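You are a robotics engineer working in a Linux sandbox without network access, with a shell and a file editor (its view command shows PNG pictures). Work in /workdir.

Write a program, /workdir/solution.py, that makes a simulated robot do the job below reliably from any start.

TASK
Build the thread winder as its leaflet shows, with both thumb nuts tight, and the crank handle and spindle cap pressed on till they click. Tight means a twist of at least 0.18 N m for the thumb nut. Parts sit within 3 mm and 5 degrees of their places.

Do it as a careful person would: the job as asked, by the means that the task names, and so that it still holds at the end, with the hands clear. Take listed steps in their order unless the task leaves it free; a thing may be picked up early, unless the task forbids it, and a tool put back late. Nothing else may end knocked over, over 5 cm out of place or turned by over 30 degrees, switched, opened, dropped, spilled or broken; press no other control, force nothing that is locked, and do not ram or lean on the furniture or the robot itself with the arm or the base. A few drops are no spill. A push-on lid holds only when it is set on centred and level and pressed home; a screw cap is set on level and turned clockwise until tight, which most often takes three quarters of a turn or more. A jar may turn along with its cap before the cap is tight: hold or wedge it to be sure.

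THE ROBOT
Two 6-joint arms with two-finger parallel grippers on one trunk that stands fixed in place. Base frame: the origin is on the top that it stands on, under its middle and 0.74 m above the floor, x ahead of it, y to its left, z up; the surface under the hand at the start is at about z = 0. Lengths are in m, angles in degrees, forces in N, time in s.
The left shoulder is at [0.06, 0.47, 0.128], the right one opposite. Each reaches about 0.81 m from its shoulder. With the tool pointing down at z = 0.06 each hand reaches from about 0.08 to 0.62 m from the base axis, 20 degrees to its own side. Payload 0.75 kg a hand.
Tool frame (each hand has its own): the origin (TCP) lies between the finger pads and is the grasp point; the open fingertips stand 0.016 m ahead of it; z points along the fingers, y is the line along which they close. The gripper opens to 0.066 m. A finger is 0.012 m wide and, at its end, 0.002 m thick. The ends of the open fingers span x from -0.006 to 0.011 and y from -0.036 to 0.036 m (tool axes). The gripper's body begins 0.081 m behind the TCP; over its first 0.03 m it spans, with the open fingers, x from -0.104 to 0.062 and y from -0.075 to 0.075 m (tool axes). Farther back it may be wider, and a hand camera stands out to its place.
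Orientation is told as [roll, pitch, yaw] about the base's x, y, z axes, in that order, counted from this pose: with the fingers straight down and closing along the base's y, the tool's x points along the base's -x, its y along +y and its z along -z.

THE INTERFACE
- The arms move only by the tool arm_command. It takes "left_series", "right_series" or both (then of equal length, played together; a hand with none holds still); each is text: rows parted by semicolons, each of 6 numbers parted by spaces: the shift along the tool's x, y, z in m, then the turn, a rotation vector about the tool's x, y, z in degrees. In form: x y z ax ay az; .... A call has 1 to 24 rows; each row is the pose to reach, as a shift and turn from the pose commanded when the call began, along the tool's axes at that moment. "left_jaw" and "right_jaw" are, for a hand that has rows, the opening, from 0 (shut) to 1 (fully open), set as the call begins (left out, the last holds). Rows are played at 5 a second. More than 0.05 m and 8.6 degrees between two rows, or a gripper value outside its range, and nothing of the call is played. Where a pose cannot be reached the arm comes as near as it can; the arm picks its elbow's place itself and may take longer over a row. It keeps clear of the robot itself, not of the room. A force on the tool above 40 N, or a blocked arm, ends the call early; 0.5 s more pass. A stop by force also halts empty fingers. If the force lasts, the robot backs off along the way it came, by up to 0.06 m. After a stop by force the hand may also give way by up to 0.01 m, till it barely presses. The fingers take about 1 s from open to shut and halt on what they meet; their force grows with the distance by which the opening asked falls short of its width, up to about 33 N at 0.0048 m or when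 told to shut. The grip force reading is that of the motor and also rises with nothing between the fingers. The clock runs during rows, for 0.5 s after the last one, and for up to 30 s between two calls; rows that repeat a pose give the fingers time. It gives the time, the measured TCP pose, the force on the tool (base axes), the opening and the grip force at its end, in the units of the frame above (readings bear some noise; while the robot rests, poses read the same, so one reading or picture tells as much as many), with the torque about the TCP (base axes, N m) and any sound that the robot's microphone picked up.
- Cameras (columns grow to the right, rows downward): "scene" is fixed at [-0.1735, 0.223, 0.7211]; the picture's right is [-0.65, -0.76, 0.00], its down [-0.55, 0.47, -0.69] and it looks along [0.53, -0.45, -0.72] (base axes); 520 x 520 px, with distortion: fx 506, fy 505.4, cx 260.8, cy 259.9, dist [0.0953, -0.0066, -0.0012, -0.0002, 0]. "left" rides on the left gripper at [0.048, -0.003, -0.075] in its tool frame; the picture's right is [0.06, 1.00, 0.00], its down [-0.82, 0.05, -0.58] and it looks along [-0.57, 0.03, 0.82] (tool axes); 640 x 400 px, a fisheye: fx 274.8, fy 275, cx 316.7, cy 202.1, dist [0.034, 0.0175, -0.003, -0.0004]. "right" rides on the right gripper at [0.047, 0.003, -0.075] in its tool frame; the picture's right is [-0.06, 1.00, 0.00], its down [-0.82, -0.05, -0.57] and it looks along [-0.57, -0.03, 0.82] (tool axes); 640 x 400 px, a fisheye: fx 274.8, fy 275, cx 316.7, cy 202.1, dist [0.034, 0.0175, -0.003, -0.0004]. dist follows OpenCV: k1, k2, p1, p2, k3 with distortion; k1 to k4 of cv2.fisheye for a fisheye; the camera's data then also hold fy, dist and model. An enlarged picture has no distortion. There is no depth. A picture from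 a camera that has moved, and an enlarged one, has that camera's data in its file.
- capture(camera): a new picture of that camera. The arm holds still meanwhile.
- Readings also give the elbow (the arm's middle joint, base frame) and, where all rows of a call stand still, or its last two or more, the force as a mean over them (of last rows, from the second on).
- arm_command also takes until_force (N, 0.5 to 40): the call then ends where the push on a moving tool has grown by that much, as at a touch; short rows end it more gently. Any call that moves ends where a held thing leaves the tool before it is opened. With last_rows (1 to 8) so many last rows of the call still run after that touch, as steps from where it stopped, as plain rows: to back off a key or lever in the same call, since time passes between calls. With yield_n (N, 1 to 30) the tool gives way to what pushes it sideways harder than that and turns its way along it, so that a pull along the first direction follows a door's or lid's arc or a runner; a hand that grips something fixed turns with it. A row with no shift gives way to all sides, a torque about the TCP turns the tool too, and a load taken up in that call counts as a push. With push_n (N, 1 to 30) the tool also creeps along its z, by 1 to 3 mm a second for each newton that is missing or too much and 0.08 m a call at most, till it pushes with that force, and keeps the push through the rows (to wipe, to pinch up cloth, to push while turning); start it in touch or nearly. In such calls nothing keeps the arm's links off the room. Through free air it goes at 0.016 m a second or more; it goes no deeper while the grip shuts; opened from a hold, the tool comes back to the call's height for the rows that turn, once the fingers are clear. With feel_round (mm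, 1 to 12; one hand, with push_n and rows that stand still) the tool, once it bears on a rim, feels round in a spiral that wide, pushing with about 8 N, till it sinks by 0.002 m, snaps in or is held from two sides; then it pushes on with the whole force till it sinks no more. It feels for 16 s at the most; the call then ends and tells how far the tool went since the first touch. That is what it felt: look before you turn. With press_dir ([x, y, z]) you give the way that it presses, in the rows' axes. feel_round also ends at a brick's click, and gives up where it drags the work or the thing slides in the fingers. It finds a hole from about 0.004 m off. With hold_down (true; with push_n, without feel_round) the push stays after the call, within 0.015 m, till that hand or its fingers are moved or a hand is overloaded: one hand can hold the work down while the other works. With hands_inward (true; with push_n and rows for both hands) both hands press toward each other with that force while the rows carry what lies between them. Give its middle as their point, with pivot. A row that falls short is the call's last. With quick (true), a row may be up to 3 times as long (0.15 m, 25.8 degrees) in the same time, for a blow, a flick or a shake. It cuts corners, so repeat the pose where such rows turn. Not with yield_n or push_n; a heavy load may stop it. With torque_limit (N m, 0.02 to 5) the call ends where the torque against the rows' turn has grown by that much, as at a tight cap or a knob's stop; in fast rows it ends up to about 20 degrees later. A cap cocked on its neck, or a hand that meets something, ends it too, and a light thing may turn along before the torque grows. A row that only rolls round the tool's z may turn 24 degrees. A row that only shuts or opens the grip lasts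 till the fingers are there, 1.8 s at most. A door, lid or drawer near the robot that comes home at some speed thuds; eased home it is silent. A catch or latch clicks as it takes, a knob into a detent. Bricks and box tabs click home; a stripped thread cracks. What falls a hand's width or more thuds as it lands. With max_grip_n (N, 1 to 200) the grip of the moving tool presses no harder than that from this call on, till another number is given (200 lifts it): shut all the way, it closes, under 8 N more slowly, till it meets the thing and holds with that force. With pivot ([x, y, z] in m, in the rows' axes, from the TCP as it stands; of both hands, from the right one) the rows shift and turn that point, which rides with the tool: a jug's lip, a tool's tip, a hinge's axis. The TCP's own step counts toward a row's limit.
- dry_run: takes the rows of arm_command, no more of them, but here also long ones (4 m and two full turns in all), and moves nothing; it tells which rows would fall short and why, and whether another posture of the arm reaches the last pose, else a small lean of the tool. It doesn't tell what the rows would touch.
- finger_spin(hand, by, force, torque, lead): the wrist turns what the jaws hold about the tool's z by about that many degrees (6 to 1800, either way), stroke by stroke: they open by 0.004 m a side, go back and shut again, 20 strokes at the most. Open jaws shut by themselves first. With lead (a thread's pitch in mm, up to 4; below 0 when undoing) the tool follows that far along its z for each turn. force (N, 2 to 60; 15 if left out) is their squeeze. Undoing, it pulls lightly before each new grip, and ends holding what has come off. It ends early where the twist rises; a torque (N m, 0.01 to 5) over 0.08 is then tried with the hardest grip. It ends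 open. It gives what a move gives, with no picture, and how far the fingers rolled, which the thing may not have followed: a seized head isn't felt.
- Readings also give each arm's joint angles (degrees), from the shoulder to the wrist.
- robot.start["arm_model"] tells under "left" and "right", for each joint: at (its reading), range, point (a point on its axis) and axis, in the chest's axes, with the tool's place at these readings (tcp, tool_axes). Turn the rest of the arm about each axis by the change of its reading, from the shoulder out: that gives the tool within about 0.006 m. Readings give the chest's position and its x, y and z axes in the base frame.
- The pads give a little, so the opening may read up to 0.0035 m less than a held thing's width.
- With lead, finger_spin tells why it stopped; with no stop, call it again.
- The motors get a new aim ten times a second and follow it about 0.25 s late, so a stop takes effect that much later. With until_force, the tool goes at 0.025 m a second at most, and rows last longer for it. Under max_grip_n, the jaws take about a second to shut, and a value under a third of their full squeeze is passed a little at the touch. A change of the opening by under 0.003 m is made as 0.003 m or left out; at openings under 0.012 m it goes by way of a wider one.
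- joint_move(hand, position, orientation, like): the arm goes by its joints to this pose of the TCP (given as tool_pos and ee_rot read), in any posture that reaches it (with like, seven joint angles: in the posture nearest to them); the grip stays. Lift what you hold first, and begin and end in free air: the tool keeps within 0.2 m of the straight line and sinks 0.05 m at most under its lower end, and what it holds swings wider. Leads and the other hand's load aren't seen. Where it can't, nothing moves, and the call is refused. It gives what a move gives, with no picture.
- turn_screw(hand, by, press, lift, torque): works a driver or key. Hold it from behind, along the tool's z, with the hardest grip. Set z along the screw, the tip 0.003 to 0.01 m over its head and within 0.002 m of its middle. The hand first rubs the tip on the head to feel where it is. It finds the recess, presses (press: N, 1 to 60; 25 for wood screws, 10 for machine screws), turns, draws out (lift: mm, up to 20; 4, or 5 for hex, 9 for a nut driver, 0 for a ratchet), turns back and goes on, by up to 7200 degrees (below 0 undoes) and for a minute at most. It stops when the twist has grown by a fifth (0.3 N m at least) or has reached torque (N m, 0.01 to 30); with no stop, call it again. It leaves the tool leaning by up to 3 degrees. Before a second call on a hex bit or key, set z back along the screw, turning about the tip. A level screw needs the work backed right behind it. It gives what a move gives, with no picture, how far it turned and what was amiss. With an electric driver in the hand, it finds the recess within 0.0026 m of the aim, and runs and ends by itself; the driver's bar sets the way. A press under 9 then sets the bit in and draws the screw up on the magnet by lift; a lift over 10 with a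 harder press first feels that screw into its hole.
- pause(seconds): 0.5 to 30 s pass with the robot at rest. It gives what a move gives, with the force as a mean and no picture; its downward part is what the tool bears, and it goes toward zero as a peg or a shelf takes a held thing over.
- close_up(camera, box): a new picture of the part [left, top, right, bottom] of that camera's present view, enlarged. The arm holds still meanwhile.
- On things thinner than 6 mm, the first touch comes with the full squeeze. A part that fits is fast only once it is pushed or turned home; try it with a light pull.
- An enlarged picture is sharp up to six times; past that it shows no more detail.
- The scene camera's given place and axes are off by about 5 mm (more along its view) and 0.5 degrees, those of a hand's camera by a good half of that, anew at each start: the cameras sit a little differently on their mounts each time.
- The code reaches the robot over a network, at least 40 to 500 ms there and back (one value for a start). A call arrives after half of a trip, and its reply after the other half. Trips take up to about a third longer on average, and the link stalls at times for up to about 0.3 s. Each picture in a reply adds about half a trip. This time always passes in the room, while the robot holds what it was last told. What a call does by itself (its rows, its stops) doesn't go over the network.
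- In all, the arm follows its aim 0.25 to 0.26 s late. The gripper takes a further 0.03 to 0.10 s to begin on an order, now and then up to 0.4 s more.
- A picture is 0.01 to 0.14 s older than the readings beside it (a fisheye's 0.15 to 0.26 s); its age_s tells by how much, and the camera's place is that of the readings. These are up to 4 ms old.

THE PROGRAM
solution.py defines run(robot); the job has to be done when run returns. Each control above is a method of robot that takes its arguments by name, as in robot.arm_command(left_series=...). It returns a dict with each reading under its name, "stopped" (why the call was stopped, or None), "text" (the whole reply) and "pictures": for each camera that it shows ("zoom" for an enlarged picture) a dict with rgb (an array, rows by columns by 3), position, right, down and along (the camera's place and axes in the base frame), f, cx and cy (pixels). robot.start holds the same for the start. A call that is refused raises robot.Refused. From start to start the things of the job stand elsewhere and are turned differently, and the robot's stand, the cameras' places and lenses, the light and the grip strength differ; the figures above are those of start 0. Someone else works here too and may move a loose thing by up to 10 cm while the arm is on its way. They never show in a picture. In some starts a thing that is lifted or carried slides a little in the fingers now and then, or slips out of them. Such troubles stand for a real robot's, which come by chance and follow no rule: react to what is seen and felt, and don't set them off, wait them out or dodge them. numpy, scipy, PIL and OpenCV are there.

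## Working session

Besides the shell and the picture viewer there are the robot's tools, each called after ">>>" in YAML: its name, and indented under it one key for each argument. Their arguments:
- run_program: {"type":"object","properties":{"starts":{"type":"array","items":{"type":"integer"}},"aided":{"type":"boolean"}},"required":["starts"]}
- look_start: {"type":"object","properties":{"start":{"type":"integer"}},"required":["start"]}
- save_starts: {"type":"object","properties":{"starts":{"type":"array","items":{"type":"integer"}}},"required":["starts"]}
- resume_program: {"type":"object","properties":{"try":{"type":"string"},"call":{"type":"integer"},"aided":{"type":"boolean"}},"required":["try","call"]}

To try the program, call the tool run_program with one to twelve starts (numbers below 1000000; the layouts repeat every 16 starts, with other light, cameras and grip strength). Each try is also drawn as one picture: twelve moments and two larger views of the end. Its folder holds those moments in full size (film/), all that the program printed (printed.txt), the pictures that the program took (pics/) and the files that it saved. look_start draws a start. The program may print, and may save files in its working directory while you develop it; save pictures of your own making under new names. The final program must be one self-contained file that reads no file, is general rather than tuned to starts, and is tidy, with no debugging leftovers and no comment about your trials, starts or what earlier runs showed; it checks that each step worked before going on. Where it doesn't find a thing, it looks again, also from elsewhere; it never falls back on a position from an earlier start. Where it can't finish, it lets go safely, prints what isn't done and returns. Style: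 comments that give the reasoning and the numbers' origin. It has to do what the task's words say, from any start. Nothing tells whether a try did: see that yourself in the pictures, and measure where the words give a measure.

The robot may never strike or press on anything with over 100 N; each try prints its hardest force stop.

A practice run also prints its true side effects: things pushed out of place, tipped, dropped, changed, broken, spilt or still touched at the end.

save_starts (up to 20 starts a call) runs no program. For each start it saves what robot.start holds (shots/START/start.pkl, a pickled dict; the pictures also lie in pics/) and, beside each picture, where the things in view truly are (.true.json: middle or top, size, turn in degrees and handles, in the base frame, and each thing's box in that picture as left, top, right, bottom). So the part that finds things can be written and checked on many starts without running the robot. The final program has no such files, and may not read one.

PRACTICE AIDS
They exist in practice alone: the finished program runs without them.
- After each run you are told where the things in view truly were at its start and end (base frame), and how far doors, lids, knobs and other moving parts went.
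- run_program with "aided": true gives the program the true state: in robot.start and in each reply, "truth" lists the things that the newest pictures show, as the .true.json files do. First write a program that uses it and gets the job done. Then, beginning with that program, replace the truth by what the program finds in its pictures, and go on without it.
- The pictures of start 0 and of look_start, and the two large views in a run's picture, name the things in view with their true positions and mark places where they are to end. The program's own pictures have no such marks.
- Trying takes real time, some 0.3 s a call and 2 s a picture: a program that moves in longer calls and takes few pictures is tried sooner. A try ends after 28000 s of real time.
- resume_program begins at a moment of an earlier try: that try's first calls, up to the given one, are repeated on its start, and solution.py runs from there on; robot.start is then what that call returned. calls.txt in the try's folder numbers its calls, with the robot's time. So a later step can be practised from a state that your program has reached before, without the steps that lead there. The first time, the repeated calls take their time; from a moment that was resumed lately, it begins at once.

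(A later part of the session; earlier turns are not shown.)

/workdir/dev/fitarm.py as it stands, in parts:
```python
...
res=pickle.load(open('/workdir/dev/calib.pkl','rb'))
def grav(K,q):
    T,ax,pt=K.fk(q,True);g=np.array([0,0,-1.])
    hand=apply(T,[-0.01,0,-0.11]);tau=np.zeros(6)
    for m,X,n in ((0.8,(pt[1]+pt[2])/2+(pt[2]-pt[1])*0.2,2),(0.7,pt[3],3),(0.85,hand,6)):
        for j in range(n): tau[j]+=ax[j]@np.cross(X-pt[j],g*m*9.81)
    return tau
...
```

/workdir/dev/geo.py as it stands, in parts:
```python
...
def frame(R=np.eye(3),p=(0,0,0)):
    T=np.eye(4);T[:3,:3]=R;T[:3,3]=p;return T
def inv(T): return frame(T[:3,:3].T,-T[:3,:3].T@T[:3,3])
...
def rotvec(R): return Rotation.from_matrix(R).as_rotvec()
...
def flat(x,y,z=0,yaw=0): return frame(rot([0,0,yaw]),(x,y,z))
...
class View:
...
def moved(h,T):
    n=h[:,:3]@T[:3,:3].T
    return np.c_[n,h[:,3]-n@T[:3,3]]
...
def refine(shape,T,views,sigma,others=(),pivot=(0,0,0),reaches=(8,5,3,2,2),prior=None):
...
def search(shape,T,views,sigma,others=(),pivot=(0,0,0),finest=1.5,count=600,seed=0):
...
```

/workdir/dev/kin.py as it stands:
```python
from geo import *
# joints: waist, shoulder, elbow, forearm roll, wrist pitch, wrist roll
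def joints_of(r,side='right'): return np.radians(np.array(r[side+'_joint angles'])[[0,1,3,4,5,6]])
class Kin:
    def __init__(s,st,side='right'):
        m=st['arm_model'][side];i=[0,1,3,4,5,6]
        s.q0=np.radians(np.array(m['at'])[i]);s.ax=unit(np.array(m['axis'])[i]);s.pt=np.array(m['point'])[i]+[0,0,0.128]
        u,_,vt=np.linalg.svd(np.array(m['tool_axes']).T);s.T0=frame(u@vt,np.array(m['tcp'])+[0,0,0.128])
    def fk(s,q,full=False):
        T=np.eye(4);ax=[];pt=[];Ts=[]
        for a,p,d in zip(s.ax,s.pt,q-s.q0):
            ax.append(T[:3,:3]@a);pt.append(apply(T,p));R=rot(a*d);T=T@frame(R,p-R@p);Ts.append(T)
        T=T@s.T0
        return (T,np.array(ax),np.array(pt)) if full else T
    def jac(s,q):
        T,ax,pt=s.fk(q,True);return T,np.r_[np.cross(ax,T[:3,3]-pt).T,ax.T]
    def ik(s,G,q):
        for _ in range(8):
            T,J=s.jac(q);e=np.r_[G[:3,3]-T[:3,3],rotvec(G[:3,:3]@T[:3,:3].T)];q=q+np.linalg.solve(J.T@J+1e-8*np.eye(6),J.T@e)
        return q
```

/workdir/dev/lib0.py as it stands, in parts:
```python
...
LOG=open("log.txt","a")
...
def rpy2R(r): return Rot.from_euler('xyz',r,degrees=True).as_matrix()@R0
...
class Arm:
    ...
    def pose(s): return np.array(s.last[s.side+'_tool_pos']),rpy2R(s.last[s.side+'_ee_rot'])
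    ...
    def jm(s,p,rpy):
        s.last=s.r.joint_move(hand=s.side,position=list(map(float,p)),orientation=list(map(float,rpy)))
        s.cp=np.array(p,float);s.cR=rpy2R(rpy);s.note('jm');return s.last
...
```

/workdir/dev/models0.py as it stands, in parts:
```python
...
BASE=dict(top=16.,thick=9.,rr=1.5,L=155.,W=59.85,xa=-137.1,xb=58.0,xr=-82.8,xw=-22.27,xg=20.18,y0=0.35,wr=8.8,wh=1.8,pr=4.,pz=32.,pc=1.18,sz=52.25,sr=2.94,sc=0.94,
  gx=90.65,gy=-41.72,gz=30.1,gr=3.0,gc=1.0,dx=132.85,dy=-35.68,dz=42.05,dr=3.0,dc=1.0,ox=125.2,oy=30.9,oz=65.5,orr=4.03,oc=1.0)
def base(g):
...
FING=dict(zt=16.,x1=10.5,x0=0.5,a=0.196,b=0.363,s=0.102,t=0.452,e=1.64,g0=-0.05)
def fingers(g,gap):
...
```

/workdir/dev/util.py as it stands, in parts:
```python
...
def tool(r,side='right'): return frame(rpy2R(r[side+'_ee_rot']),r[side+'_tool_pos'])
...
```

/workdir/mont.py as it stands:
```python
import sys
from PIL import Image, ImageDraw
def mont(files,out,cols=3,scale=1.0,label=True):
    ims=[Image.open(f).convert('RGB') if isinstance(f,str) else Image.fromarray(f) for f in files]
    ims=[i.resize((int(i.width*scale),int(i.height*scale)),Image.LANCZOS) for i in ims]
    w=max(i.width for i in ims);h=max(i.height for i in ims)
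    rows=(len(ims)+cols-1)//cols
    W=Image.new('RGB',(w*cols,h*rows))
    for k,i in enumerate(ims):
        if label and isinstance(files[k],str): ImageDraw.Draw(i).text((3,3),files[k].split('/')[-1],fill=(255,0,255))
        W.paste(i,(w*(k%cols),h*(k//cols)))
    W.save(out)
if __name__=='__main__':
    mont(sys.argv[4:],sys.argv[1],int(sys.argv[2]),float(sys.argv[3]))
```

View /tmp/fit.png

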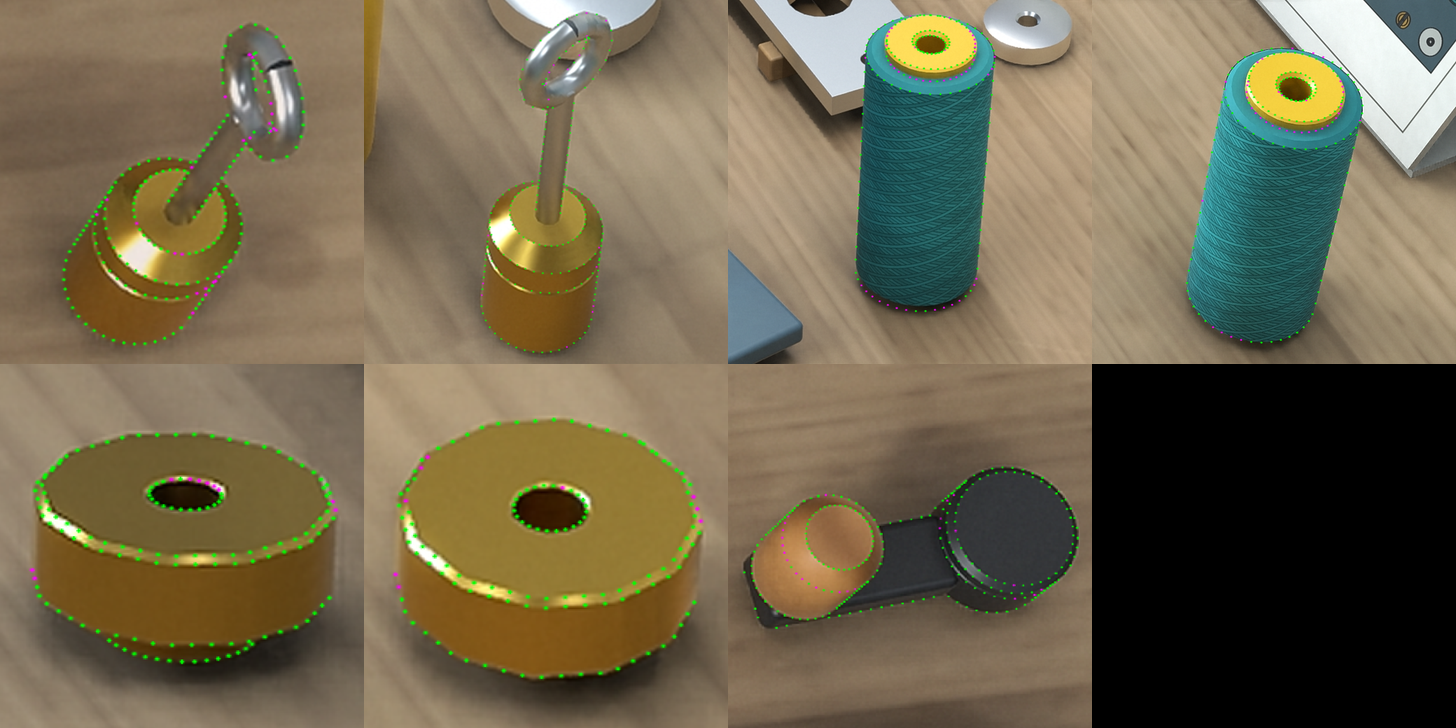

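```bash
cd /workdir; cat > /tmp/idarm.py <<'E'
exec(open('/workdir/dev/fitarm.py').read().split("def prep")[0])
for s in (5,3,6,2):
    st,out,parts,fing=pickle.load(open(f'/workdir/runs/010_start{s}/out.pkl','rb'))
    K=Kin(st);D=[]
    for o in out:
        r=o['r'];q=K.ik(tool(r),joints_of(r));qc=K.ik(frame(o['cR'],o['cp']),q);T,J=K.jac(q)
        tau=J.T@np.r_[r['right_contact_force'],r['right_torque']]
        D.append((qc-q,tau,grav(K,q),q-joints_of(o['r0']),q))
    e,tau,g,mv,q=map(np.array,zip(*D))
    print('start',s)
    for j in range(6):
        A=np.c_[tau[:,j],g[:,j],np.ones(len(e))];x=np.linalg.lstsq(A,e[:,j],rcond=None)[0];res=e[:,j]-A@x
        big=abs(mv[:,j])>0.04
        B=np.c_[np.sign(mv[:,j]),g[:,j],np.ones(len(e))][big];y=np.linalg.lstsq(B,e[big,j],rcond=None)[0];r2=e[big,j]-B@y
        print(j,'K %.1f sag/g %.4f const %.3f res %.3f'%(1/x[0],x[1],np.degrees(x[2]),np.degrees(res.std())),'| n',big.sum(),'fric %.2f sag/g %.4f const %.2f res %.2f'%(np.degrees(y[0]),y[1],np.degrees(y[2]),np.degrees(r2.std())),'e range',np.degrees([e[:,j].min(),e[:,j].max()]),'g',g[:,j].mean().round(2))
print(st['arm_model']['right'])
E
python3 /tmp/idarm.py
```

```text
start 5
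0 K -96.3 sag/g 0.0000 const 0.002 res 0.249 | n 11 fric 0.30 sag/g 0.0000 const 0.03 res 0.34 e range [-0.746  1.15 ] g 0.0
1 K -316.3 sag/g -0.0017 const -0.139 res 0.506 | n 15 fric 0.60 sag/g -0.0023 const -0.06 res 0.44 e range [-1.761  1.507] g 4.46
2 K -277.0 sag/g -0.0029 const 0.127 res 0.377 | n 38 fric 0.41 sag/g 0.0017 const -0.86 res 0.25 e range [-2.943  0.503] g 3.71
3 K 383.8 sag/g -0.0014 const 0.065 res 0.139 | n 1 fric 0.08 sag/g 0.0002 const 0.08 res 0.00 e range [-0.377  0.626] g 0.01
4 K 1053.2 sag/g -0.0099 const -0.012 res 0.297 | n 36 fric 0.21 sag/g -0.0092 const 0.11 res 0.33 e range [-0.586  1.791] g -0.04
5 K -15.7 sag/g -0.1519 const 0.012 res 0.437 | n 55 fric 0.35 sag/g -0.1121 const 0.02 res 0.43 e range [-0.804  3.141] g -0.0
start 3
0 K -171.1 sag/g 0.0000 const -0.020 res 0.224 | n 15 fric 0.17 sag/g 0.0000 const -0.07 res 0.19 e range [-0.527  0.515] g 0.0
1 K -366.6 sag/g -0.0017 const -0.202 res 0.449 | n 12 fric 0.13 sag/g 0.0011 const -0.90 res 0.14 e range [-2.033  0.227] g 4.6
2 K -334.2 sag/g -0.0047 const 0.582 res 0.280 | n 34 fric 0.44 sag/g -0.0070 const 0.98 res 0.24 e range [-1.345  0.542] g 3.73
3 K 2901.3 sag/g -0.0064 const 0.006 res 0.129 | n 0 fric 0.00 sag/g 0.0000 const 0.00 res nan e range [-0.328  0.303] g -0.02
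4 K 1632.5 sag/g -0.0093 const -0.060 res 0.223 | n 29 fric 0.05 sag/g -0.0145 const -0.03 res 0.20 e range [-0.617  0.381] g -0.02
5 K -18.2 sag/g -0.0779 const -0.045 res 0.234 | n 57 fric 0.26 sag/g -0.0795 const -0.04 res 0.25 e range [-0.871  0.73 ] g 0.0
start 6
0 K -109.6 sag/g 0.0000 const -0.012 res 0.235 | n 13 fric 0.28 sag/g 0.0000 const -0.09 res 0.16 e range [-0.564  0.526] g 0.0
1 K -481.3 sag/g -0.0009 const -0.276 res 0.417 | n 14 fric 0.45 sag/g -0.0020 const -0.16 res 0.12 e range [-1.462  0.138] g 4.4
2 K -297.5 sag/g -0.0033 const 0.207 res 0.230 | n 39 fric 0.41 sag/g -0.0014 const -0.28 res 0.19 e range [-1.266  0.303] g 3.72
3 K -1493.8 sag/g -0.0071 const 0.031 res 0.096 | n 0 fric 0.00 sag/g 0.0000 const 0.00 res nan e range [-0.176  0.358] g -0.05
4 K 2745.3 sag/g -0.0161 const 0.003 res 0.185 | n 32 fric 0.05 sag/g -0.0159 const -0.03 res 0.18 e range [-0.441  0.465] g -0.02
5 K -18.1 sag/g -0.0341 const -0.041 res 0.205 | n 56 fric 0.35 sag/g -0.0165 const -0.04 res 0.20 e range [-0.945  0.695] g 0.0
start 2
0 K -92.1 sag/g 0.0000 const 0.015 res 0.252 | n 10 fric 0.27 sag/g 0.0000 const 0.06 res 0.20 e range [-0.607  0.581] g 0.0
1 K -530.9 sag/g -0.0025 const 0.086 res 0.384 | n 9 fric 0.37 sag/g -0.0026 const 0.00 res 0.18 e range [-1.575  0.145] g 4.56
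2 K -280.3 sag/g -0.0105 const 1.748 res 0.215 | n 40 fric 0.52 sag/g -0.0094 const 1.42 res 0.19 e range [-1.461  0.34 ] g 3.72
3 K 544.3 sag/g -0.0132 const -0.002 res 0.100 | n 1 fric 0.06 sag/g -0.0000 const -0.06 res 0.00 e range [-0.356  0.266] g -0.01
4 K 6437.1 sag/g -0.0024 const -0.025 res 0.205 | n 35 fric 0.09 sag/g -0.0007 const 0.00 res 0.21 e range [-0.564  0.348] g -0.03
5 K -17.2 sag/g -0.0724 const -0.031 res 0.198 | n 51 fric 0.29 sag/g -0.0462 const 0.00 res 0.20 e range [-0.86   0.622] g -0.0
{'at': [17.44, -26.23, 0.0, 110.13, 0.01, 97.21, 17.4], 'range': [[-175.0, 175.0], [-104.0, 70.0], [0.0, 0.0], [2.0, 178.0], [-175.0, 175.0], [-105.0, 126.0], [-175.0, 175.0]], 'point': [[0.06, -0.47, -0.048], [0.06, -0.47, 0.0], [0.06, -0.47, 0.0], [-0.0155, -0.4937, 0.2955], [0.1742, -0.4341, 0.3167], [0.2691, -0.4043, 0.3273], [0.2671, -0.4049, 0.2226]], 'axis': [[0.0, 0.0, 1.0], [-0.2998, 0.954, 0.0], [0.0, 0.0, 0.0], [-0.2998, 0.954, 0.0], [0.9486, 0.2981, 0.1062], [-0.2998, 0.954, 0.0002], [-0.0185, -0.0056, -0.9998]], 'slides': [False, False, False, False, False, False, False], 'tcp': [0.2654, -0.4054, 0.1276], 'tool_axes': [[-0.9998, 0.0, 0.0177], [-0.0001, 1.0, -0.0056], [-0.0177, -0.0056, -0.9998]]}
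numpy/_core/_methods.py:222: RuntimeWarning: Degrees of freedom <= 0 for slice
  ret = _var(a, axis=axis, dtype=dtype, out=out, ddof=ddof,
numpy/_core/_methods.py:180: RuntimeWarning: invalid value encountered in divide
  arrmean = um.true_divide(arrmean, div, out=arrmean,
numpy/_core/_methods.py:214: RuntimeWarning: invalid value encountered in scalar divide
  ret = ret.dtype.type(ret / rcount)
```

```bash
cd /workdir; cat > solution.py <<'E'
import sys; sys.path.insert(0,'/workdir/dev')
from lib0 import *
from kin import *
def run(robot):
    a=Arm(robot,'right');K=Kin(robot.start);D=[]
    l=Arm(robot,'left'); l.jm([0.3,0.5,0.3],[0,0,0]); a.jm([0.25,-0.22,0.2],[0,0,0])
    C=frame(a.cR,a.cp);q0=K.ik(C,joints_of(a.last))
    def send(tag,qs,**kw):
        nonlocal C
        rows=[inv(C)@K.fk(q) for q in qs]
        r=robot.arm_command(right_series='; '.join(' '.join('%.6f'%v for v in np.r_[T[:3,3],np.degrees(rotvec(T[:3,:3]))]) for T in rows),**kw)
        C=K.fk(qs[-1]);q=K.ik(frame(rpy2R(r['right_ee_rot']),r['right_tool_pos']),joints_of(r))
        D.append((tag,r['time_s'],qs[-1]-q0,q-q0,K.jac(q)[1].T@np.r_[r['right_contact_force'],r['right_torque']],r));return r
    for i in range(4): r=send('rest',[q0]*10)
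    print(r['text'],file=LOG)
    for k in list(range(1,13))+list(range(11,-13,-1))+list(range(-11,1)): send('stair',[q0+np.radians(0.15*k)])
    for i in range(6): send('creep',[q0]*10)
    rng=np.random.default_rng(0)
    for i in range(8):
        g=q0+np.radians(rng.normal(size=6)*1.5)
        send('jump',[g]*2);send('jump2',[g])
        send('dither',[g+np.radians(a_*(-1)**n) for n,a_ in enumerate(np.linspace(1.5,0,10))]);send('after',[g])
    for i in range(12):
        g=g+np.radians(2*(-1)**(i//2))
        send('big',[g])
        for _ in range(2): send('big2',[g])
    pickle.dump(D,open('out.pkl','wb'))
E
```

```text
(no output)
```

>>> run_program:
  starts: [5,2]
  aided: true

```text
start 5: the program crashed; ended at 84 s after 63 calls; force stops 0; side effects: none; picture: runs/011_start5/film.png
truly, at the start (base frame, m): winder base middle [0.238, -0.233, 0.033], turned -95.0 degrees; large red gear middle [0.231, 0.021, 0.026], turned -97.0 degrees; white gear middle [0.389, -0.024, 0.006], turned -114.0 degrees; green spindle gear middle [0.373, 0.077, 0.05], turned -86.0 degrees; bridge plate middle [0.371, -0.196, 0.014], turned -92.0 degrees; spacer sleeve middle [0.461, -0.011, 0.009], turned -93.0 degrees; spacer sleeve middle [0.323, 0.022, 0.009], turned -103.0 degrees; empty yellow core middle [0.255, -0.452, 0.031], turned -92.0 degrees; thread guide middle [0.353, -0.374, 0.036], turned -102.0 degrees; tension disc middle [0.44, -0.289, 0.005], turned -81.0 degrees; tension disc middle [0.383, -0.458, 0.005], turned -112.0 degrees; teal thread spool middle [0.41, -0.403, 0.046], turned -94.0 degrees; thumb nut middle [0.459, -0.131, 0.007], turned 92.0 degrees; thumb nut middle [0.448, -0.219, 0.007], turned 93.0 degrees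; crank handle middle [0.186, -0.486, 0.019], turned -117.0 degrees; spindle cap middle [0.299, -0.507, 0.008], turned 79.0 degrees
truly, at the end (base frame, m): winder base middle [0.238, -0.233, 0.033], turned -95.0 degrees; large red gear middle [0.231, 0.021, 0.026], turned -97.0 degrees; white gear middle [0.389, -0.024, 0.006], turned -114.0 degrees; green spindle gear middle [0.373, 0.077, 0.05], turned -86.0 degrees; bridge plate middle [0.371, -0.196, 0.014], turned -92.0 degrees; spacer sleeve middle [0.461, -0.011, 0.009], turned -93.0 degrees; spacer sleeve middle [0.323, 0.022, 0.009], turned -103.0 degrees; empty yellow core middle [0.255, -0.452, 0.031], turned -92.0 degrees; thread guide middle [0.353, -0.374, 0.036], turned -102.0 degrees; tension disc middle [0.44, -0.289, 0.005], turned -81.0 degrees; tension disc middle [0.383, -0.458, 0.005], turned -112.0 degrees; teal thread spool middle [0.41, -0.403, 0.046], turned -94.0 degrees; thumb nut middle [0.459, -0.131, 0.007], turned 92.0 degrees; thumb nut middle [0.448, -0.219, 0.007], turned 93.0 degrees; crank handle middle [0.186, -0.486, 0.019], turned -117.0 degrees; spindle cap middle [0.299, -0.507, 0.008], turned 79.0 degrees
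Traceback (most recent call last):
  File "solution.py", line 22, in run
    send('dither',[g+np.radians(a_*(-1)**n) for n,a_ in enumerate(np.linspace(1.5,0,10))]);send('after',[g])
    ~~~~^^^^^^^^^^^^^^^^^^^^^^^^^^^^^^^^^^^^^^^^^^^^^^^^^^^^^^^^^^^^^^^^^^^^^^^^^^^^^^^^^^
  File "solution.py", line 11, in send
    r=robot.arm_command(right_series='; '.join(' '.join('%.6f'%v for v in np.r_[T[:3,3],np.degrees(rotvec(T[:3,:3]))]) for T in rows),**kw)
Refused: row 2 steps farther than a row can; nothing moved

start 2: the program crashed; ended at 81 s after 63 calls; force stops 0; side effects: none; picture: runs/011_start2/film.png
truly, at the start (base frame, m): winder base middle [0.25, -0.224, 0.033], turned -82.0 degrees; large red gear middle [0.239, 0.011, 0.026], turned -89.0 degrees; white gear middle [0.361, 0.005, 0.006], turned -87.0 degrees; green spindle gear middle [0.431, 0.036, 0.05], turned -97.0 degrees; bridge plate middle [0.38, -0.154, 0.014], turned -91.0 degrees; spacer sleeve middle [0.442, -0.032, 0.009], turned -100.0 degrees; spacer sleeve middle [0.473, -0.086, 0.009], turned -97.0 degrees; empty yellow core middle [0.316, -0.421, 0.031], turned -110.0 degrees; thread guide middle [0.34, -0.495, 0.036], turned -82.0 degrees; tension disc middle [0.395, -0.373, 0.005], turned -95.0 degrees; tension disc middle [0.432, -0.313, 0.005], turned -97.0 degrees; teal thread spool middle [0.464, -0.412, 0.046], turned -82.0 degrees; thumb nut middle [0.468, -0.125, 0.007], turned 88.0 degrees; thumb nut middle [0.457, -0.194, 0.007], turned 104.0 degrees; crank handle middle [0.197, -0.502, 0.019], turned -86.0 degrees; spindle cap middle [0.263, -0.466, 0.008], turned 91.0 degrees
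truly, at the end (base frame, m): winder base middle [0.25, -0.224, 0.033], turned -82.0 degrees; large red gear middle [0.239, 0.011, 0.026], turned -89.0 degrees; white gear middle [0.361, 0.005, 0.006], turned -87.0 degrees; green spindle gear middle [0.431, 0.036, 0.05], turned -97.0 degrees; bridge plate middle [0.38, -0.154, 0.014], turned -91.0 degrees; spacer sleeve middle [0.442, -0.032, 0.009], turned -100.0 degrees; spacer sleeve middle [0.473, -0.086, 0.009], turned -97.0 degrees; empty yellow core middle [0.316, -0.421, 0.031], turned -110.0 degrees; thread guide middle [0.34, -0.495, 0.036], turned -82.0 degrees; tension disc middle [0.395, -0.373, 0.005], turned -95.0 degrees; tension disc middle [0.432, -0.313, 0.005], turned -97.0 degrees; teal thread spool middle [0.464, -0.412, 0.046], turned -82.0 degrees; thumb nut middle [0.468, -0.125, 0.007], turned 88.0 degrees; thumb nut middle [0.457, -0.194, 0.007], turned 104.0 degrees; crank handle middle [0.197, -0.502, 0.019], turned -86.0 degrees; spindle cap middle [0.263, -0.466, 0.008], turned 91.0 degrees
Traceback (most recent call last):
  File "solution.py", line 22, in run
    send('dither',[g+np.radians(a_*(-1)**n) for n,a_ in enumerate(np.linspace(1.5,0,10))]);send('after',[g])
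    ~~~~^^^^^^^^^^^^^^^^^^^^^^^^^^^^^^^^^^^^^^^^^^^^^^^^^^^^^^^^^^^^^^^^^^^^^^^^^^^^^^^^^^
  File "solution.py", line 11, in send
    r=robot.arm_command(right_series='; '.join(' '.join('%.6f'%v for v in np.r_[T[:3,3],np.degrees(rotvec(T[:3,:3]))]) for T in rows),**kw)
Refused: row 2 steps farther than a row can; nothing moved
```

```bash
cd /workdir; sed -i 's/np.linspace(1.5,0,10)/np.linspace(1.0,0,10)/; s/g=q0+np.radians(rng.normal(size=6)\*1.5)/g=q0+np.radians(rng.normal(size=6)*0.9)/; s/send(.jump.,\[g\]\*2)/send("jump",[g]*2,quick=True)/' solution.py
```

```text
(no output)
```

>>> run_program:
  starts: [5]
  aided: true

```text
start 5: the program ran to its end; ended at 169 s after 128 calls; force stops 0; side effects: none; picture: runs/012_start5/film.png
truly, at the start (base frame, m): winder base middle [0.238, -0.233, 0.033], turned -95.0 degrees; large red gear middle [0.231, 0.021, 0.026], turned -97.0 degrees; white gear middle [0.389, -0.024, 0.006], turned -114.0 degrees; green spindle gear middle [0.373, 0.077, 0.05], turned -86.0 degrees; bridge plate middle [0.371, -0.196, 0.014], turned -92.0 degrees; spacer sleeve middle [0.461, -0.011, 0.009], turned -93.0 degrees; spacer sleeve middle [0.323, 0.022, 0.009], turned -103.0 degrees; empty yellow core middle [0.255, -0.452, 0.031], turned -92.0 degrees; thread guide middle [0.353, -0.374, 0.036], turned -102.0 degrees; tension disc middle [0.44, -0.289, 0.005], turned -81.0 degrees; tension disc middle [0.383, -0.458, 0.005], turned -112.0 degrees; teal thread spool middle [0.41, -0.403, 0.046], turned -94.0 degrees; thumb nut middle [0.459, -0.131, 0.007], turned 92.0 degrees; thumb nut middle [0.448, -0.219, 0.007], turned 93.0 degrees; crank handle middle [0.186, -0.486, 0.019], turned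 -117.0 degrees; spindle cap middle [0.299, -0.507, 0.008], turned 79.0 degrees
truly, at the end (base frame, m): winder base middle [0.238, -0.233, 0.033], turned -95.0 degrees; large red gear middle [0.231, 0.021, 0.026], turned -97.0 degrees; white gear middle [0.389, -0.024, 0.006], turned -114.0 degrees; green spindle gear middle [0.373, 0.077, 0.05], turned -86.0 degrees; bridge plate middle [0.371, -0.196, 0.014], turned -92.0 degrees; spacer sleeve middle [0.461, -0.011, 0.009], turned -93.0 degrees; spacer sleeve middle [0.323, 0.022, 0.009], turned -103.0 degrees; empty yellow core middle [0.255, -0.452, 0.031], turned -92.0 degrees; thread guide middle [0.353, -0.374, 0.036], turned -102.0 degrees; tension disc middle [0.44, -0.289, 0.005], turned -81.0 degrees; tension disc middle [0.383, -0.458, 0.005], turned -112.0 degrees; teal thread spool middle [0.41, -0.403, 0.046], turned -94.0 degrees; thumb nut middle [0.459, -0.131, 0.007], turned 92.0 degrees; thumb nut middle [0.448, -0.219, 0.007], turned 93.0 degrees; crank handle middle [0.186, -0.486, 0.019], turned -117.0 degrees; spindle cap middle [0.299, -0.507, 0.008], turned 79.0 degrees
```

```bash
cd /workdir; cat runs/012_start5/log.txt | tail -22; python3 - <<'E'
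import pickle,numpy as np
np.set_printoptions(suppress=True,linewidth=220,precision=2,formatter={'float':lambda v:'%6.2f'%v})
D=pickle.load(open('runs/012_start5/out.pkl','rb'))
for i,(tag,t,c,q,tau,r) in enumerate(D):
    if tag=='stair' and i%2: continue
    if 78<i<90 or i>104: continue
    print('%-6s %5.1f'%(tag,t),'c %5.2f'%np.degrees(c[0]),'q-c',np.degrees(q-c),'tau',tau)
E
```

```text
time_s: 14.6
left_tool_pos: [0.3016, 0.4999, 0.2954]
left_ee_rot: [0.0, 1.1, 0.1]
left_contact_force: [3.9, -0.4, 1.6]
left_mean force: [4.04, -0.2, 1.84]
left_torque: [0.04, -0.06, 0.04]
left_finger_gap: 0.0659
left_grasp_force: 0.1
left_joint angles: [-6.9, -19.9, 0.0, 97.4, -0.2, 103.5, -6.9]
left_elbow: [0.014, 0.4641, 0.43]
right_tool_pos: [0.2509, -0.2211, 0.1926]
right_ee_rot: [-0.9, 0.9, 0.1]
right_contact_force: [3.9, 4.6, 0.4]
right_mean force: [3.85, 3.89, 0.74]
right_torque: [-0.04, 0.01, 0.07]
right_finger_gap: 0.0659
right_grasp_force: 0.0
right_joint angles: [52.4, -7.3, 0.0, 105.1, 0.2, 83.5, 52.3]
right_elbow: [0.0731, -0.4529, 0.4329]
right joints allow a turn about the tool's z of: [120.0, -220.0]
chest position: [-0.0001, -0.0, 0.1279]
chest axes: [[1.0, 0.0, 0.0], [0.0, 1.0, 0.0], [0.0, 0.0, 1.0]]
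rest     6.1 c  0.00 q-c [ -0.43   1.04   0.31   0.16  -0.09  -0.46] tau [ -0.19   0.17  -2.09  -0.21  -1.40  -0.10]
rest     9.0 c  0.00 q-c [ -0.39   1.01   0.36   0.16  -0.11  -0.42] tau [ -0.38   0.22  -1.72  -0.29  -1.19  -0.09]
rest    11.8 c  0.00 q-c [ -0.37   0.97   0.40   0.16  -0.11  -0.40] tau [ -0.03   0.25  -1.85  -0.09  -1.29  -0.08]
rest    14.6 c  0.00 q-c [ -0.36   0.93   0.44   0.16  -0.11  -0.48] tau [ -0.02   0.30  -1.53  -0.08  -1.16  -0.07]
stair   15.6 c  0.15 q-c [ -0.26   0.78   0.28  -0.04  -0.17  -0.28] tau [ -0.45   0.15  -2.53  -0.30  -1.90  -0.08]
stair   17.6 c  0.45 q-c [ -0.23   0.57   0.01  -0.25  -0.03  -0.17] tau [ -0.14  -0.62  -1.89  -0.22  -0.97  -0.10]
stair   19.8 c  0.75 q-c [ -0.26   0.17   0.53  -0.21  -0.31  -0.16] tau [ -0.16  -0.49  -1.60  -0.25  -0.78  -0.13]
stair   21.8 c  1.05 q-c [ -0.41   0.19   0.39  -0.16  -0.21  -0.38] tau [ -0.22  -0.80  -1.35  -0.29  -0.24  -0.11]
stair   23.8 c  1.35 q-c [ -0.43   0.07   0.47  -0.05  -0.43  -0.38] tau [ -0.15  -0.79  -0.73  -0.18   0.01   0.01]
stair   25.9 c  1.65 q-c [ -0.40   0.09   0.44  -0.01  -0.38  -0.24] tau [ -0.23  -0.75  -1.15  -0.23  -0.36  -0.05]
stair   28.0 c  1.65 q-c [ -0.33   0.53   0.45   0.01   0.03  -0.11] tau [ -0.13  -0.18  -0.79  -0.09  -0.28  -0.09]
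stair   30.0 c  1.35 q-c [  0.01   0.79   0.75  -0.05   0.14  -0.02] tau [ -0.05   0.60   0.47   0.04  -0.01  -0.02]
stair   32.0 c  1.05 q-c [  0.31   1.05   1.04   0.16  -0.06   0.22] tau [  0.19   1.22   0.82   0.23  -0.16   0.10]
stair   34.1 c  0.75 q-c [  0.35   1.07   0.91   0.07   0.08   0.16] tau [  0.21   1.12   0.41   0.22  -0.37   0.10]
stair   36.3 c  0.45 q-c [  0.41   1.24   0.95  -0.02   0.25   0.19] tau [  0.07   1.29   1.25   0.20   0.08   0.12]
stair   38.4 c  0.15 q-c [  0.37   0.88   1.14   0.27  -0.03   0.09] tau [  0.25   1.22   0.40   0.28  -0.44   0.12]
stair   40.6 c -0.15 q-c [  0.35   1.17   0.85   0.18   0.20   0.23] tau [ -0.29   1.22   1.30  -0.07   0.03   0.05]
stair   42.6 c -0.45 q-c [  0.28   1.23   0.93   0.12  -0.06   0.22] tau [  0.25   1.24   0.74   0.28  -0.19   0.10]
stair   44.7 c -0.75 q-c [  0.25   1.36   0.78   0.26   0.24   0.01] tau [  0.21   1.53   1.06   0.32  -0.23   0.10]
stair   46.7 c -1.05 q-c [  0.34   1.12   0.95   0.13  -0.02   0.05] tau [  0.16   1.02   0.34   0.28  -0.31   0.13]
stair   48.9 c -1.35 q-c [  0.35   0.91   1.19   0.04  -0.11   0.09] tau [  0.40   1.17   0.19   0.41  -0.52   0.11]
stair   51.1 c -1.65 q-c [  0.17   1.26   0.72   0.21   0.14  -0.10] tau [  0.13   1.31   1.70   0.23   0.32   0.10]
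stair   53.3 c -1.65 q-c [ -0.03   1.12   0.57   0.18  -0.00  -0.31] tau [ -0.01   0.86  -0.27   0.06  -0.59  -0.03]
stair   55.5 c -1.35 q-c [ -0.27   0.74   0.32   0.05   0.14  -0.46] tau [ -0.05   0.38  -0.27  -0.14  -0.52  -0.06]
stair   57.5 c -1.05 q-c [ -0.15   0.48   0.15  -0.16   0.02  -0.25] tau [ -0.54  -0.61  -1.51  -0.41  -0.71  -0.06]
stair   59.6 c -0.75 q-c [ -0.13   0.18   0.40  -0.27  -0.27  -0.13] tau [ -0.31  -0.71  -1.36  -0.34  -0.40  -0.09]
stair   61.6 c -0.45 q-c [ -0.02   0.18   0.28  -0.13  -0.32  -0.06] tau [ -0.23  -0.92  -0.89  -0.19  -0.11  -0.09]
stair   63.7 c -0.15 q-c [ -0.20   0.22   0.10  -0.09  -0.05  -0.08] tau [ -0.39  -0.53  -0.62  -0.30  -0.19  -0.07]
creep   67.5 c  0.00 q-c [  0.01   0.34   0.05  -0.24  -0.07   0.14] tau [ -0.21  -0.90  -0.69  -0.22   0.01  -0.12]
creep   70.4 c  0.00 q-c [  0.05   0.33   0.10  -0.30  -0.03   0.18] tau [ -0.37  -0.62  -0.53  -0.24  -0.06  -0.07]
creep   73.2 c  0.00 q-c [  0.03   0.33   0.16  -0.22  -0.02   0.15] tau [ -0.02  -0.50  -0.43  -0.08  -0.04  -0.02]
creep   76.1 c  0.00 q-c [  0.03   0.39   0.21  -0.14  -0.08   0.14] tau [ -0.10  -0.54  -0.33  -0.15   0.01  -0.05]
creep   79.0 c  0.00 q-c [  0.07   0.42   0.23  -0.20  -0.05   0.19] tau [ -0.13  -0.70  -0.03  -0.20   0.34  -0.05]
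creep   81.8 c  0.00 q-c [  0.08   0.41   0.28  -0.20  -0.09   0.21] tau [ -0.09  -0.32  -0.06  -0.20   0.09  -0.03]
jump    83.0 c  0.11 q-c [ -0.08   0.48  -0.09  -0.24   0.15  -0.17] tau [ -0.37  -0.54  -1.43  -0.35  -0.48  -0.07]
jump2   84.0 c  0.11 q-c [ -0.08   0.53   0.09  -0.22   0.07  -0.18] tau [  0.10  -0.52  -1.46  -0.07  -0.53  -0.04]
dither  87.0 c  0.11 q-c [  0.03   0.71   0.50  -0.12   0.17   0.02] tau [  0.03   0.37   0.44   0.08  -0.05   0.01]
after   87.9 c  0.11 q-c [  0.02   0.72   0.47  -0.12   0.19   0.00] tau [ -0.20   0.16   0.47  -0.09   0.10   0.02]
jump    89.2 c  1.17 q-c [ -0.31   0.17   1.12   0.15   0.19   0.25] tau [ -0.58   0.72   2.68  -0.17   1.46   0.11]
jump2   90.2 c  1.17 q-c [ -0.35   0.16   1.11   0.21   0.13   0.21] tau [ -0.12   0.42   2.34   0.09   1.36   0.09]
dither  93.1 c  1.17 q-c [ -0.25   0.63   0.55  -0.04   0.03  -0.26] tau [  0.02   0.37   0.77   0.04   0.17  -0.05]
after   94.1 c  1.17 q-c [ -0.25   0.63   0.55  -0.04   0.03  -0.26] tau [ -0.32   0.28   0.48  -0.23   0.03  -0.10]
jump    95.3 c -2.09 q-c [  0.45   1.19   0.86  -0.23   0.09   0.16] tau [  0.22   1.33   0.89   0.04  -0.29  -0.01]
jump2   96.4 c -2.09 q-c [  0.39   1.16   0.82  -0.17   0.09   0.18] tau [  0.16   1.53   1.25   0.04  -0.21  -0.02]
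dither  99.2 c -2.09 q-c [ -0.28   0.77   0.53  -0.06  -0.05  -0.41] tau [ -0.30   0.22   0.66  -0.18   0.28  -0.07]
after  100.2 c -2.09 q-c [ -0.28   0.77   0.52  -0.06  -0.03  -0.41] tau [ -0.10  -0.07   0.28  -0.03   0.21  -0.05]
jump   101.5 c  0.37 q-c [ -0.28   0.34  -0.12  -0.22   0.06  -0.25] tau [ -0.58  -0.78  -1.19  -0.46  -0.27  -0.13]
jump2  102.5 c  0.37 q-c [ -0.28   0.43  -0.17  -0.20   0.17  -0.25] tau [ -0.04  -0.98  -0.80  -0.19   0.08  -0.12]
dither 105.3 c  0.37 q-c [  0.01   0.64   0.26   0.10   0.11   0.09] tau [ -0.02  -0.35  -0.40   0.05  -0.07   0.01]
after  106.3 c  0.37 q-c [  0.01   0.64   0.26   0.10   0.11   0.09] tau [ -0.04  -0.21  -0.11   0.06   0.05   0.05]
jump   107.6 c  0.81 q-c [ -0.38   1.25   0.72   0.46   0.01   0.08] tau [ -0.26   1.64   1.08   0.02  -0.37   0.13]
jump2  108.7 c  0.81 q-c [ -0.35   1.21   0.70   0.38   0.00   0.02] tau [ -0.04   1.18   1.08   0.14  -0.11   0.08]
dither 111.5 c  0.81 q-c [  0.15   0.71   0.58  -0.04  -0.32   0.07] tau [  0.40  -0.18  -1.61   0.32  -1.08   0.02]
after  112.5 c  0.81 q-c [  0.10   0.75   0.55   0.04  -0.27   0.01] tau [ -0.07  -0.08  -1.39   0.01  -0.99   0.03]
jump   113.7 c -0.91 q-c [  0.51   0.94   0.21  -0.41   0.04   0.07] tau [  0.05  -0.02  -2.10  -0.09  -1.42  -0.09]
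big    132.5 c  3.21 q-c [ -0.25   0.34   0.08  -0.17  -0.49  -0.22] tau [  0.02  -0.81  -0.89  -0.16  -0.15  -0.13]
big2   133.5 c  3.21 q-c [ -0.27   0.38   0.22  -0.03  -0.47  -0.07] tau [ -0.18  -0.96  -1.04  -0.25  -0.18  -0.11]
big2   134.6 c  3.21 q-c [ -0.22   0.41   0.21  -0.10  -0.41  -0.12] tau [ -0.20  -0.62  -0.91  -0.26  -0.25  -0.10]
big    135.6 c  5.21 q-c [ -0.14   0.04   0.44  -0.12  -0.73  -0.27] tau [ -0.12  -0.59  -0.68  -0.19  -0.05  -0.08]
big2   136.6 c  5.21 q-c [ -0.14   0.07   0.61  -0.03  -0.66  -0.23] tau [ -0.10  -0.69  -0.50  -0.15   0.06  -0.09]
big2   137.7 c  5.21 q-c [ -0.09   0.10   0.62  -0.07  -0.61  -0.18] tau [ -0.27  -0.73  -0.95  -0.27  -0.22  -0.09]
big    138.8 c  3.21 q-c [  0.27   1.20   1.03   0.21   0.15   0.13] tau [  0.08   1.37   0.82   0.22  -0.31   0.12]
big2   139.8 c  3.21 q-c [  0.30   1.15   0.95   0.17   0.15   0.08] tau [  0.38   1.21   1.08   0.38  -0.06   0.10]
big2   140.8 c  3.21 q-c [  0.26   1.11   0.94   0.22   0.11   0.04] tau [  0.14   1.10   0.80   0.18  -0.15   0.06]
big    141.9 c  1.21 q-c [  0.47   1.22   1.24   0.07  -0.22   0.47] tau [ -0.11   1.34   1.08   0.06  -0.05   0.11]
big2   142.8 c  1.21 q-c [  0.44   1.13   1.22   0.02  -0.40   0.46] tau [  0.32   1.40   1.24   0.33  -0.02   0.09]
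big2   143.9 c  1.21 q-c [  0.44   1.15   1.14   0.02  -0.34   0.45] tau [  0.43   1.04   0.77   0.40  -0.09   0.09]
big    145.0 c  3.21 q-c [ -0.26   0.55  -0.11  -0.16  -0.50  -0.13] tau [ -0.24  -0.82  -0.98  -0.32  -0.16  -0.10]
big2   146.0 c  3.21 q-c [ -0.21   0.59  -0.04  -0.12  -0.47  -0.10] tau [ -0.33  -0.63  -0.93  -0.31  -0.29  -0.09]
big2   147.0 c  3.21 q-c [ -0.23   0.60  -0.03  -0.18  -0.42  -0.11] tau [ -0.14  -1.00  -0.96  -0.22  -0.09  -0.11]
```

```bash
cd /workdir; cat > solution.py <<'E'
import sys; sys.path.insert(0,'/workdir/dev')
from lib0 import *
from kin import *
def run(robot):
    a=Arm(robot,'right');K=Kin(robot.start);D=[]
    l=Arm(robot,'left'); l.jm([0.3,0.5,0.3],[0,0,0]); a.jm([0.235,-0.17,0.1],[0,0,-90])
    C=C0=frame(a.cR,a.cp);q0=K.ik(C,joints_of(a.last))
    def send(tag,qs,**kw):
        nonlocal C
        rows=[inv(C)@K.fk(q) for q in qs]
        r=robot.arm_command(right_series='; '.join(' '.join('%.6f'%v for v in np.r_[T[:3,3],np.degrees(rotvec(T[:3,:3]))]) for T in rows),**kw)
        C=K.fk(qs[-1]);robot.pause(seconds=0.5)
        D.append((tag,C,r,robot.capture(camera='right')['pictures']['right']));return r
    rng=np.random.default_rng(0)
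    def dither(g,amp,n): return [g+np.radians(a_*(-1)**k) for k,a_ in enumerate(np.linspace(amp,0,n))]
    for i in range(8): send('same',dither(q0,1.0,10))
    for i in range(16):
        g=K.ik(frame(p=rng.normal(size=3)*0.004)@C0,q0)
        send('dith',dither(g,1.0,10))
    for i in range(12):
        g=K.ik(frame(p=rng.normal(size=3)*0.004)@C0,q0)
        send('long',dither(g,0.9,22))
    for i in range(12):
        g=K.ik(frame(p=rng.normal(size=3)*0.004)@C0,q0)
        send('plain',[g,g])
    pickle.dump((robot.start,D),open('out.pkl','wb'))
E
```

```text
(no output)
```

>>> run_program:
  starts: [5]
  aided: true

```text
start 5: the program ran to its end; ended at 237 s after 146 calls; force stops 0; side effects: none; picture: runs/013_start5/film.png
truly, at the start (base frame, m): winder base middle [0.238, -0.233, 0.033], turned -95.0 degrees; large red gear middle [0.231, 0.021, 0.026], turned -97.0 degrees; white gear middle [0.389, -0.024, 0.006], turned -114.0 degrees; green spindle gear middle [0.373, 0.077, 0.05], turned -86.0 degrees; bridge plate middle [0.371, -0.196, 0.014], turned -92.0 degrees; spacer sleeve middle [0.461, -0.011, 0.009], turned -93.0 degrees; spacer sleeve middle [0.323, 0.022, 0.009], turned -103.0 degrees; empty yellow core middle [0.255, -0.452, 0.031], turned -92.0 degrees; thread guide middle [0.353, -0.374, 0.036], turned -102.0 degrees; tension disc middle [0.44, -0.289, 0.005], turned -81.0 degrees; tension disc middle [0.383, -0.458, 0.005], turned -112.0 degrees; teal thread spool middle [0.41, -0.403, 0.046], turned -94.0 degrees; thumb nut middle [0.459, -0.131, 0.007], turned 92.0 degrees; thumb nut middle [0.448, -0.219, 0.007], turned 93.0 degrees; crank handle middle [0.186, -0.486, 0.019], turned -117.0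 degrees; spindle cap middle [0.299, -0.507, 0.008], turned 79.0 degrees
truly, at the end (base frame, m): winder base middle [0.238, -0.233, 0.033], turned -95.0 degrees; large red gear middle [0.231, 0.021, 0.026], turned -97.0 degrees; white gear middle [0.389, -0.024, 0.006], turned -114.0 degrees; green spindle gear middle [0.373, 0.077, 0.05], turned -86.0 degrees; bridge plate middle [0.371, -0.196, 0.014], turned -92.0 degrees; spacer sleeve middle [0.461, -0.011, 0.009], turned -93.0 degrees; spacer sleeve middle [0.323, 0.022, 0.009], turned -103.0 degrees; empty yellow core middle [0.255, -0.452, 0.031], turned -92.0 degrees; thread guide middle [0.353, -0.374, 0.036], turned -102.0 degrees; tension disc middle [0.44, -0.289, 0.005], turned -81.0 degrees; tension disc middle [0.383, -0.458, 0.005], turned -112.0 degrees; teal thread spool middle [0.41, -0.403, 0.046], turned -94.0 degrees; thumb nut middle [0.459, -0.131, 0.007], turned 92.0 degrees; thumb nut middle [0.448, -0.219, 0.007], turned 93.0 degrees; crank handle middle [0.186, -0.486, 0.019], turned -117.0 degrees; spindle cap middle [0.299, -0.507, 0.008], turned 79.0 degrees
```

```bash
cd /workdir; cat > /tmp/an.py <<'E'
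exec(open('/workdir/dev/util.py').read())
from models0 import *
np.set_printoptions(formatter={'float':lambda v:'%6.2f'%v})
st,D=pickle.load(open(sys.argv[1],'rb'))
t=[t for t in st['truth'] if t['name']=='winder base'][0];B=flat(*t['centre'][:2],0,np.radians(t['yaw']));sh=base(BASE)
M=inv(tool(D[0][2]))@View(D[0][3]).pose
v=View(D[0][3]);fg=[moved(h,v.pose@inv(M)) for h in fingers(FING,0.066).solids]
T,sc=search(sh,B,[v],[.01,.01,.01,.05,.05,.05],fg);rows=[]
for tag,C,r,p in D:
    v=View(p);Tt=v.pose@inv(M);fg=[moved(h,Tt) for h in fingers(FING,0.066).solids]
    T1,q,cov=refine(sh,T,[v],[.01,.01,.01,.05,.05,.05],fg,reaches=(8,5,3,2,2,2))
    true=T@inv(T1)@Tt
    rows.append((tag,q,np.r_[true[:3,3]-Tt[:3,3],rotvec(true[:3,:3]@Tt[:3,:3].T)],np.r_[true[:3,3]-C[:3,3],rotvec(true[:3,:3]@C[:3,:3].T)],np.r_[Tt[:3,3]-C[:3,3],rotvec(Tt[:3,:3]@C[:3,:3].T)]))
U=np.r_[[1000]*3,[57.3]*3]
for r in rows[:14]: print(r[0],'%.2f'%r[1],'true-read',r[2]*U,'true-cmd',r[3]*U)
for tag in dict.fromkeys(r[0] for r in rows):
    for k,n in ((2,'true-read'),(3,'true-cmd'),(4,'read-cmd')):
        x=np.array([r[k] for r in rows if r[0]==tag])*U;print('%-6s %-10s'%(tag,n),x.mean(0),x.std(0))
E
python3 /tmp/an.py runs/013_start5/out.pkl
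```

```text
same 0.83 true-read [ -0.65  -0.51   2.01   0.50  -0.43   0.05] true-cmd [ -2.85  -4.51  -4.99  -0.80   0.16   0.24]
same 0.83 true-read [ -0.54  -0.49   2.02   0.52  -0.52   0.02] true-cmd [ -2.23  -4.86  -5.61  -0.85   0.19  -0.09]
same 0.82 true-read [ -0.47  -0.54   2.04   0.54  -0.42   0.05] true-cmd [ -2.51  -4.51  -6.02  -0.67   0.37  -0.11]
same 0.84 true-read [ -0.45  -0.46   1.91   0.55  -0.43   0.05] true-cmd [ -1.65  -3.99  -5.56  -0.55   0.21   0.07]
same 0.85 true-read [ -0.41  -0.73   2.13   0.53  -0.40   0.05] true-cmd [ -1.94  -3.76  -4.96  -0.66   0.19  -0.15]
same 0.83 true-read [ -0.47  -0.28   2.11   0.54  -0.45   0.04] true-cmd [ -3.05  -2.91  -5.10  -0.64   0.23   0.01]
same 0.83 true-read [ -0.39  -0.59   2.31   0.52  -0.37   0.04] true-cmd [ -1.45  -2.39  -4.68  -0.56   0.24   0.08]
same 0.81 true-read [ -0.35  -0.54   2.11   0.54  -0.43   0.07] true-cmd [ -2.12  -2.78  -4.99  -0.64   0.22   0.15]
dith 0.81 true-read [ -0.85  -0.69   2.04   0.53  -0.46   0.05] true-cmd [ -2.15  -4.34  -5.17  -0.60   0.12  -0.00]
dith 0.83 true-read [ -0.71  -0.63   2.14   0.54  -0.48   0.03] true-cmd [ -1.03  -3.46  -4.91  -0.53   0.02  -0.04]
dith 0.81 true-read [ -0.10  -0.64   2.74   0.57  -0.44   0.05] true-cmd [ -0.99  -4.73  -3.30  -0.66   0.23   0.02]
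dith 0.83 true-read [ -0.29  -0.68   1.51   0.46  -0.45   0.03] true-cmd [ -1.66  -2.74  -6.28  -0.58   0.18   0.13]
dith 0.85 true-read [  0.21  -0.25   1.19   0.40  -0.39  -0.00] true-cmd [ -1.77  -3.10  -6.01  -0.69   0.15   0.25]
dith 0.83 true-read [ -0.28  -0.45   1.76   0.50  -0.45   0.02] true-cmd [ -2.19  -3.44  -6.04  -0.70   0.31  -0.08]
same   true-read  [ -0.47  -0.52   2.08   0.53  -0.43   0.05] [  0.09   0.12   0.11   0.01   0.04   0.01]
same   true-cmd   [ -2.22  -3.71  -5.24  -0.67   0.23   0.02] [  0.52   0.86   0.42   0.10   0.06   0.13]
same   read-cmd   [ -1.76  -3.20  -7.32  -1.20   0.66  -0.02] [  0.48   0.86   0.35   0.09   0.06   0.12]
dith   true-read  [ -0.44  -0.52   2.04   0.52  -0.44   0.06] [  0.31   0.14   0.41   0.06   0.04   0.03]
dith   true-cmd   [ -2.34  -3.67  -5.09  -0.58   0.21   0.08] [  0.87   0.96   0.87   0.12   0.10   0.14]
dith   read-cmd   [ -1.90  -3.15  -7.13  -1.10   0.65   0.03] [  0.78   0.97   0.59   0.11   0.08   0.14]
long   true-read  [ -0.60  -0.56   1.96   0.50  -0.45   0.07] [  0.40   0.18   0.45   0.06   0.03   0.04]
long   true-cmd   [ -2.42  -3.56  -4.64  -0.56   0.17   0.11] [  0.41   0.56   0.86   0.17   0.10   0.12]
long   read-cmd   [ -1.82  -3.00  -6.60  -1.06   0.62   0.03] [  0.43   0.68   0.57   0.12   0.10   0.10]
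plain  true-read  [ -0.58  -0.62   1.87   0.50  -0.42   0.06] [  0.34   0.11   0.28   0.05   0.05   0.02]
plain  true-cmd   [ -3.24  -3.56  -5.34  -0.60   0.17   0.11] [  2.13   1.93   2.56   0.30   0.22   0.03]
plain  read-cmd   [ -2.66  -2.94  -7.21  -1.10   0.59   0.05] [  1.91   1.93   2.58   0.32   0.20   0.03]
```

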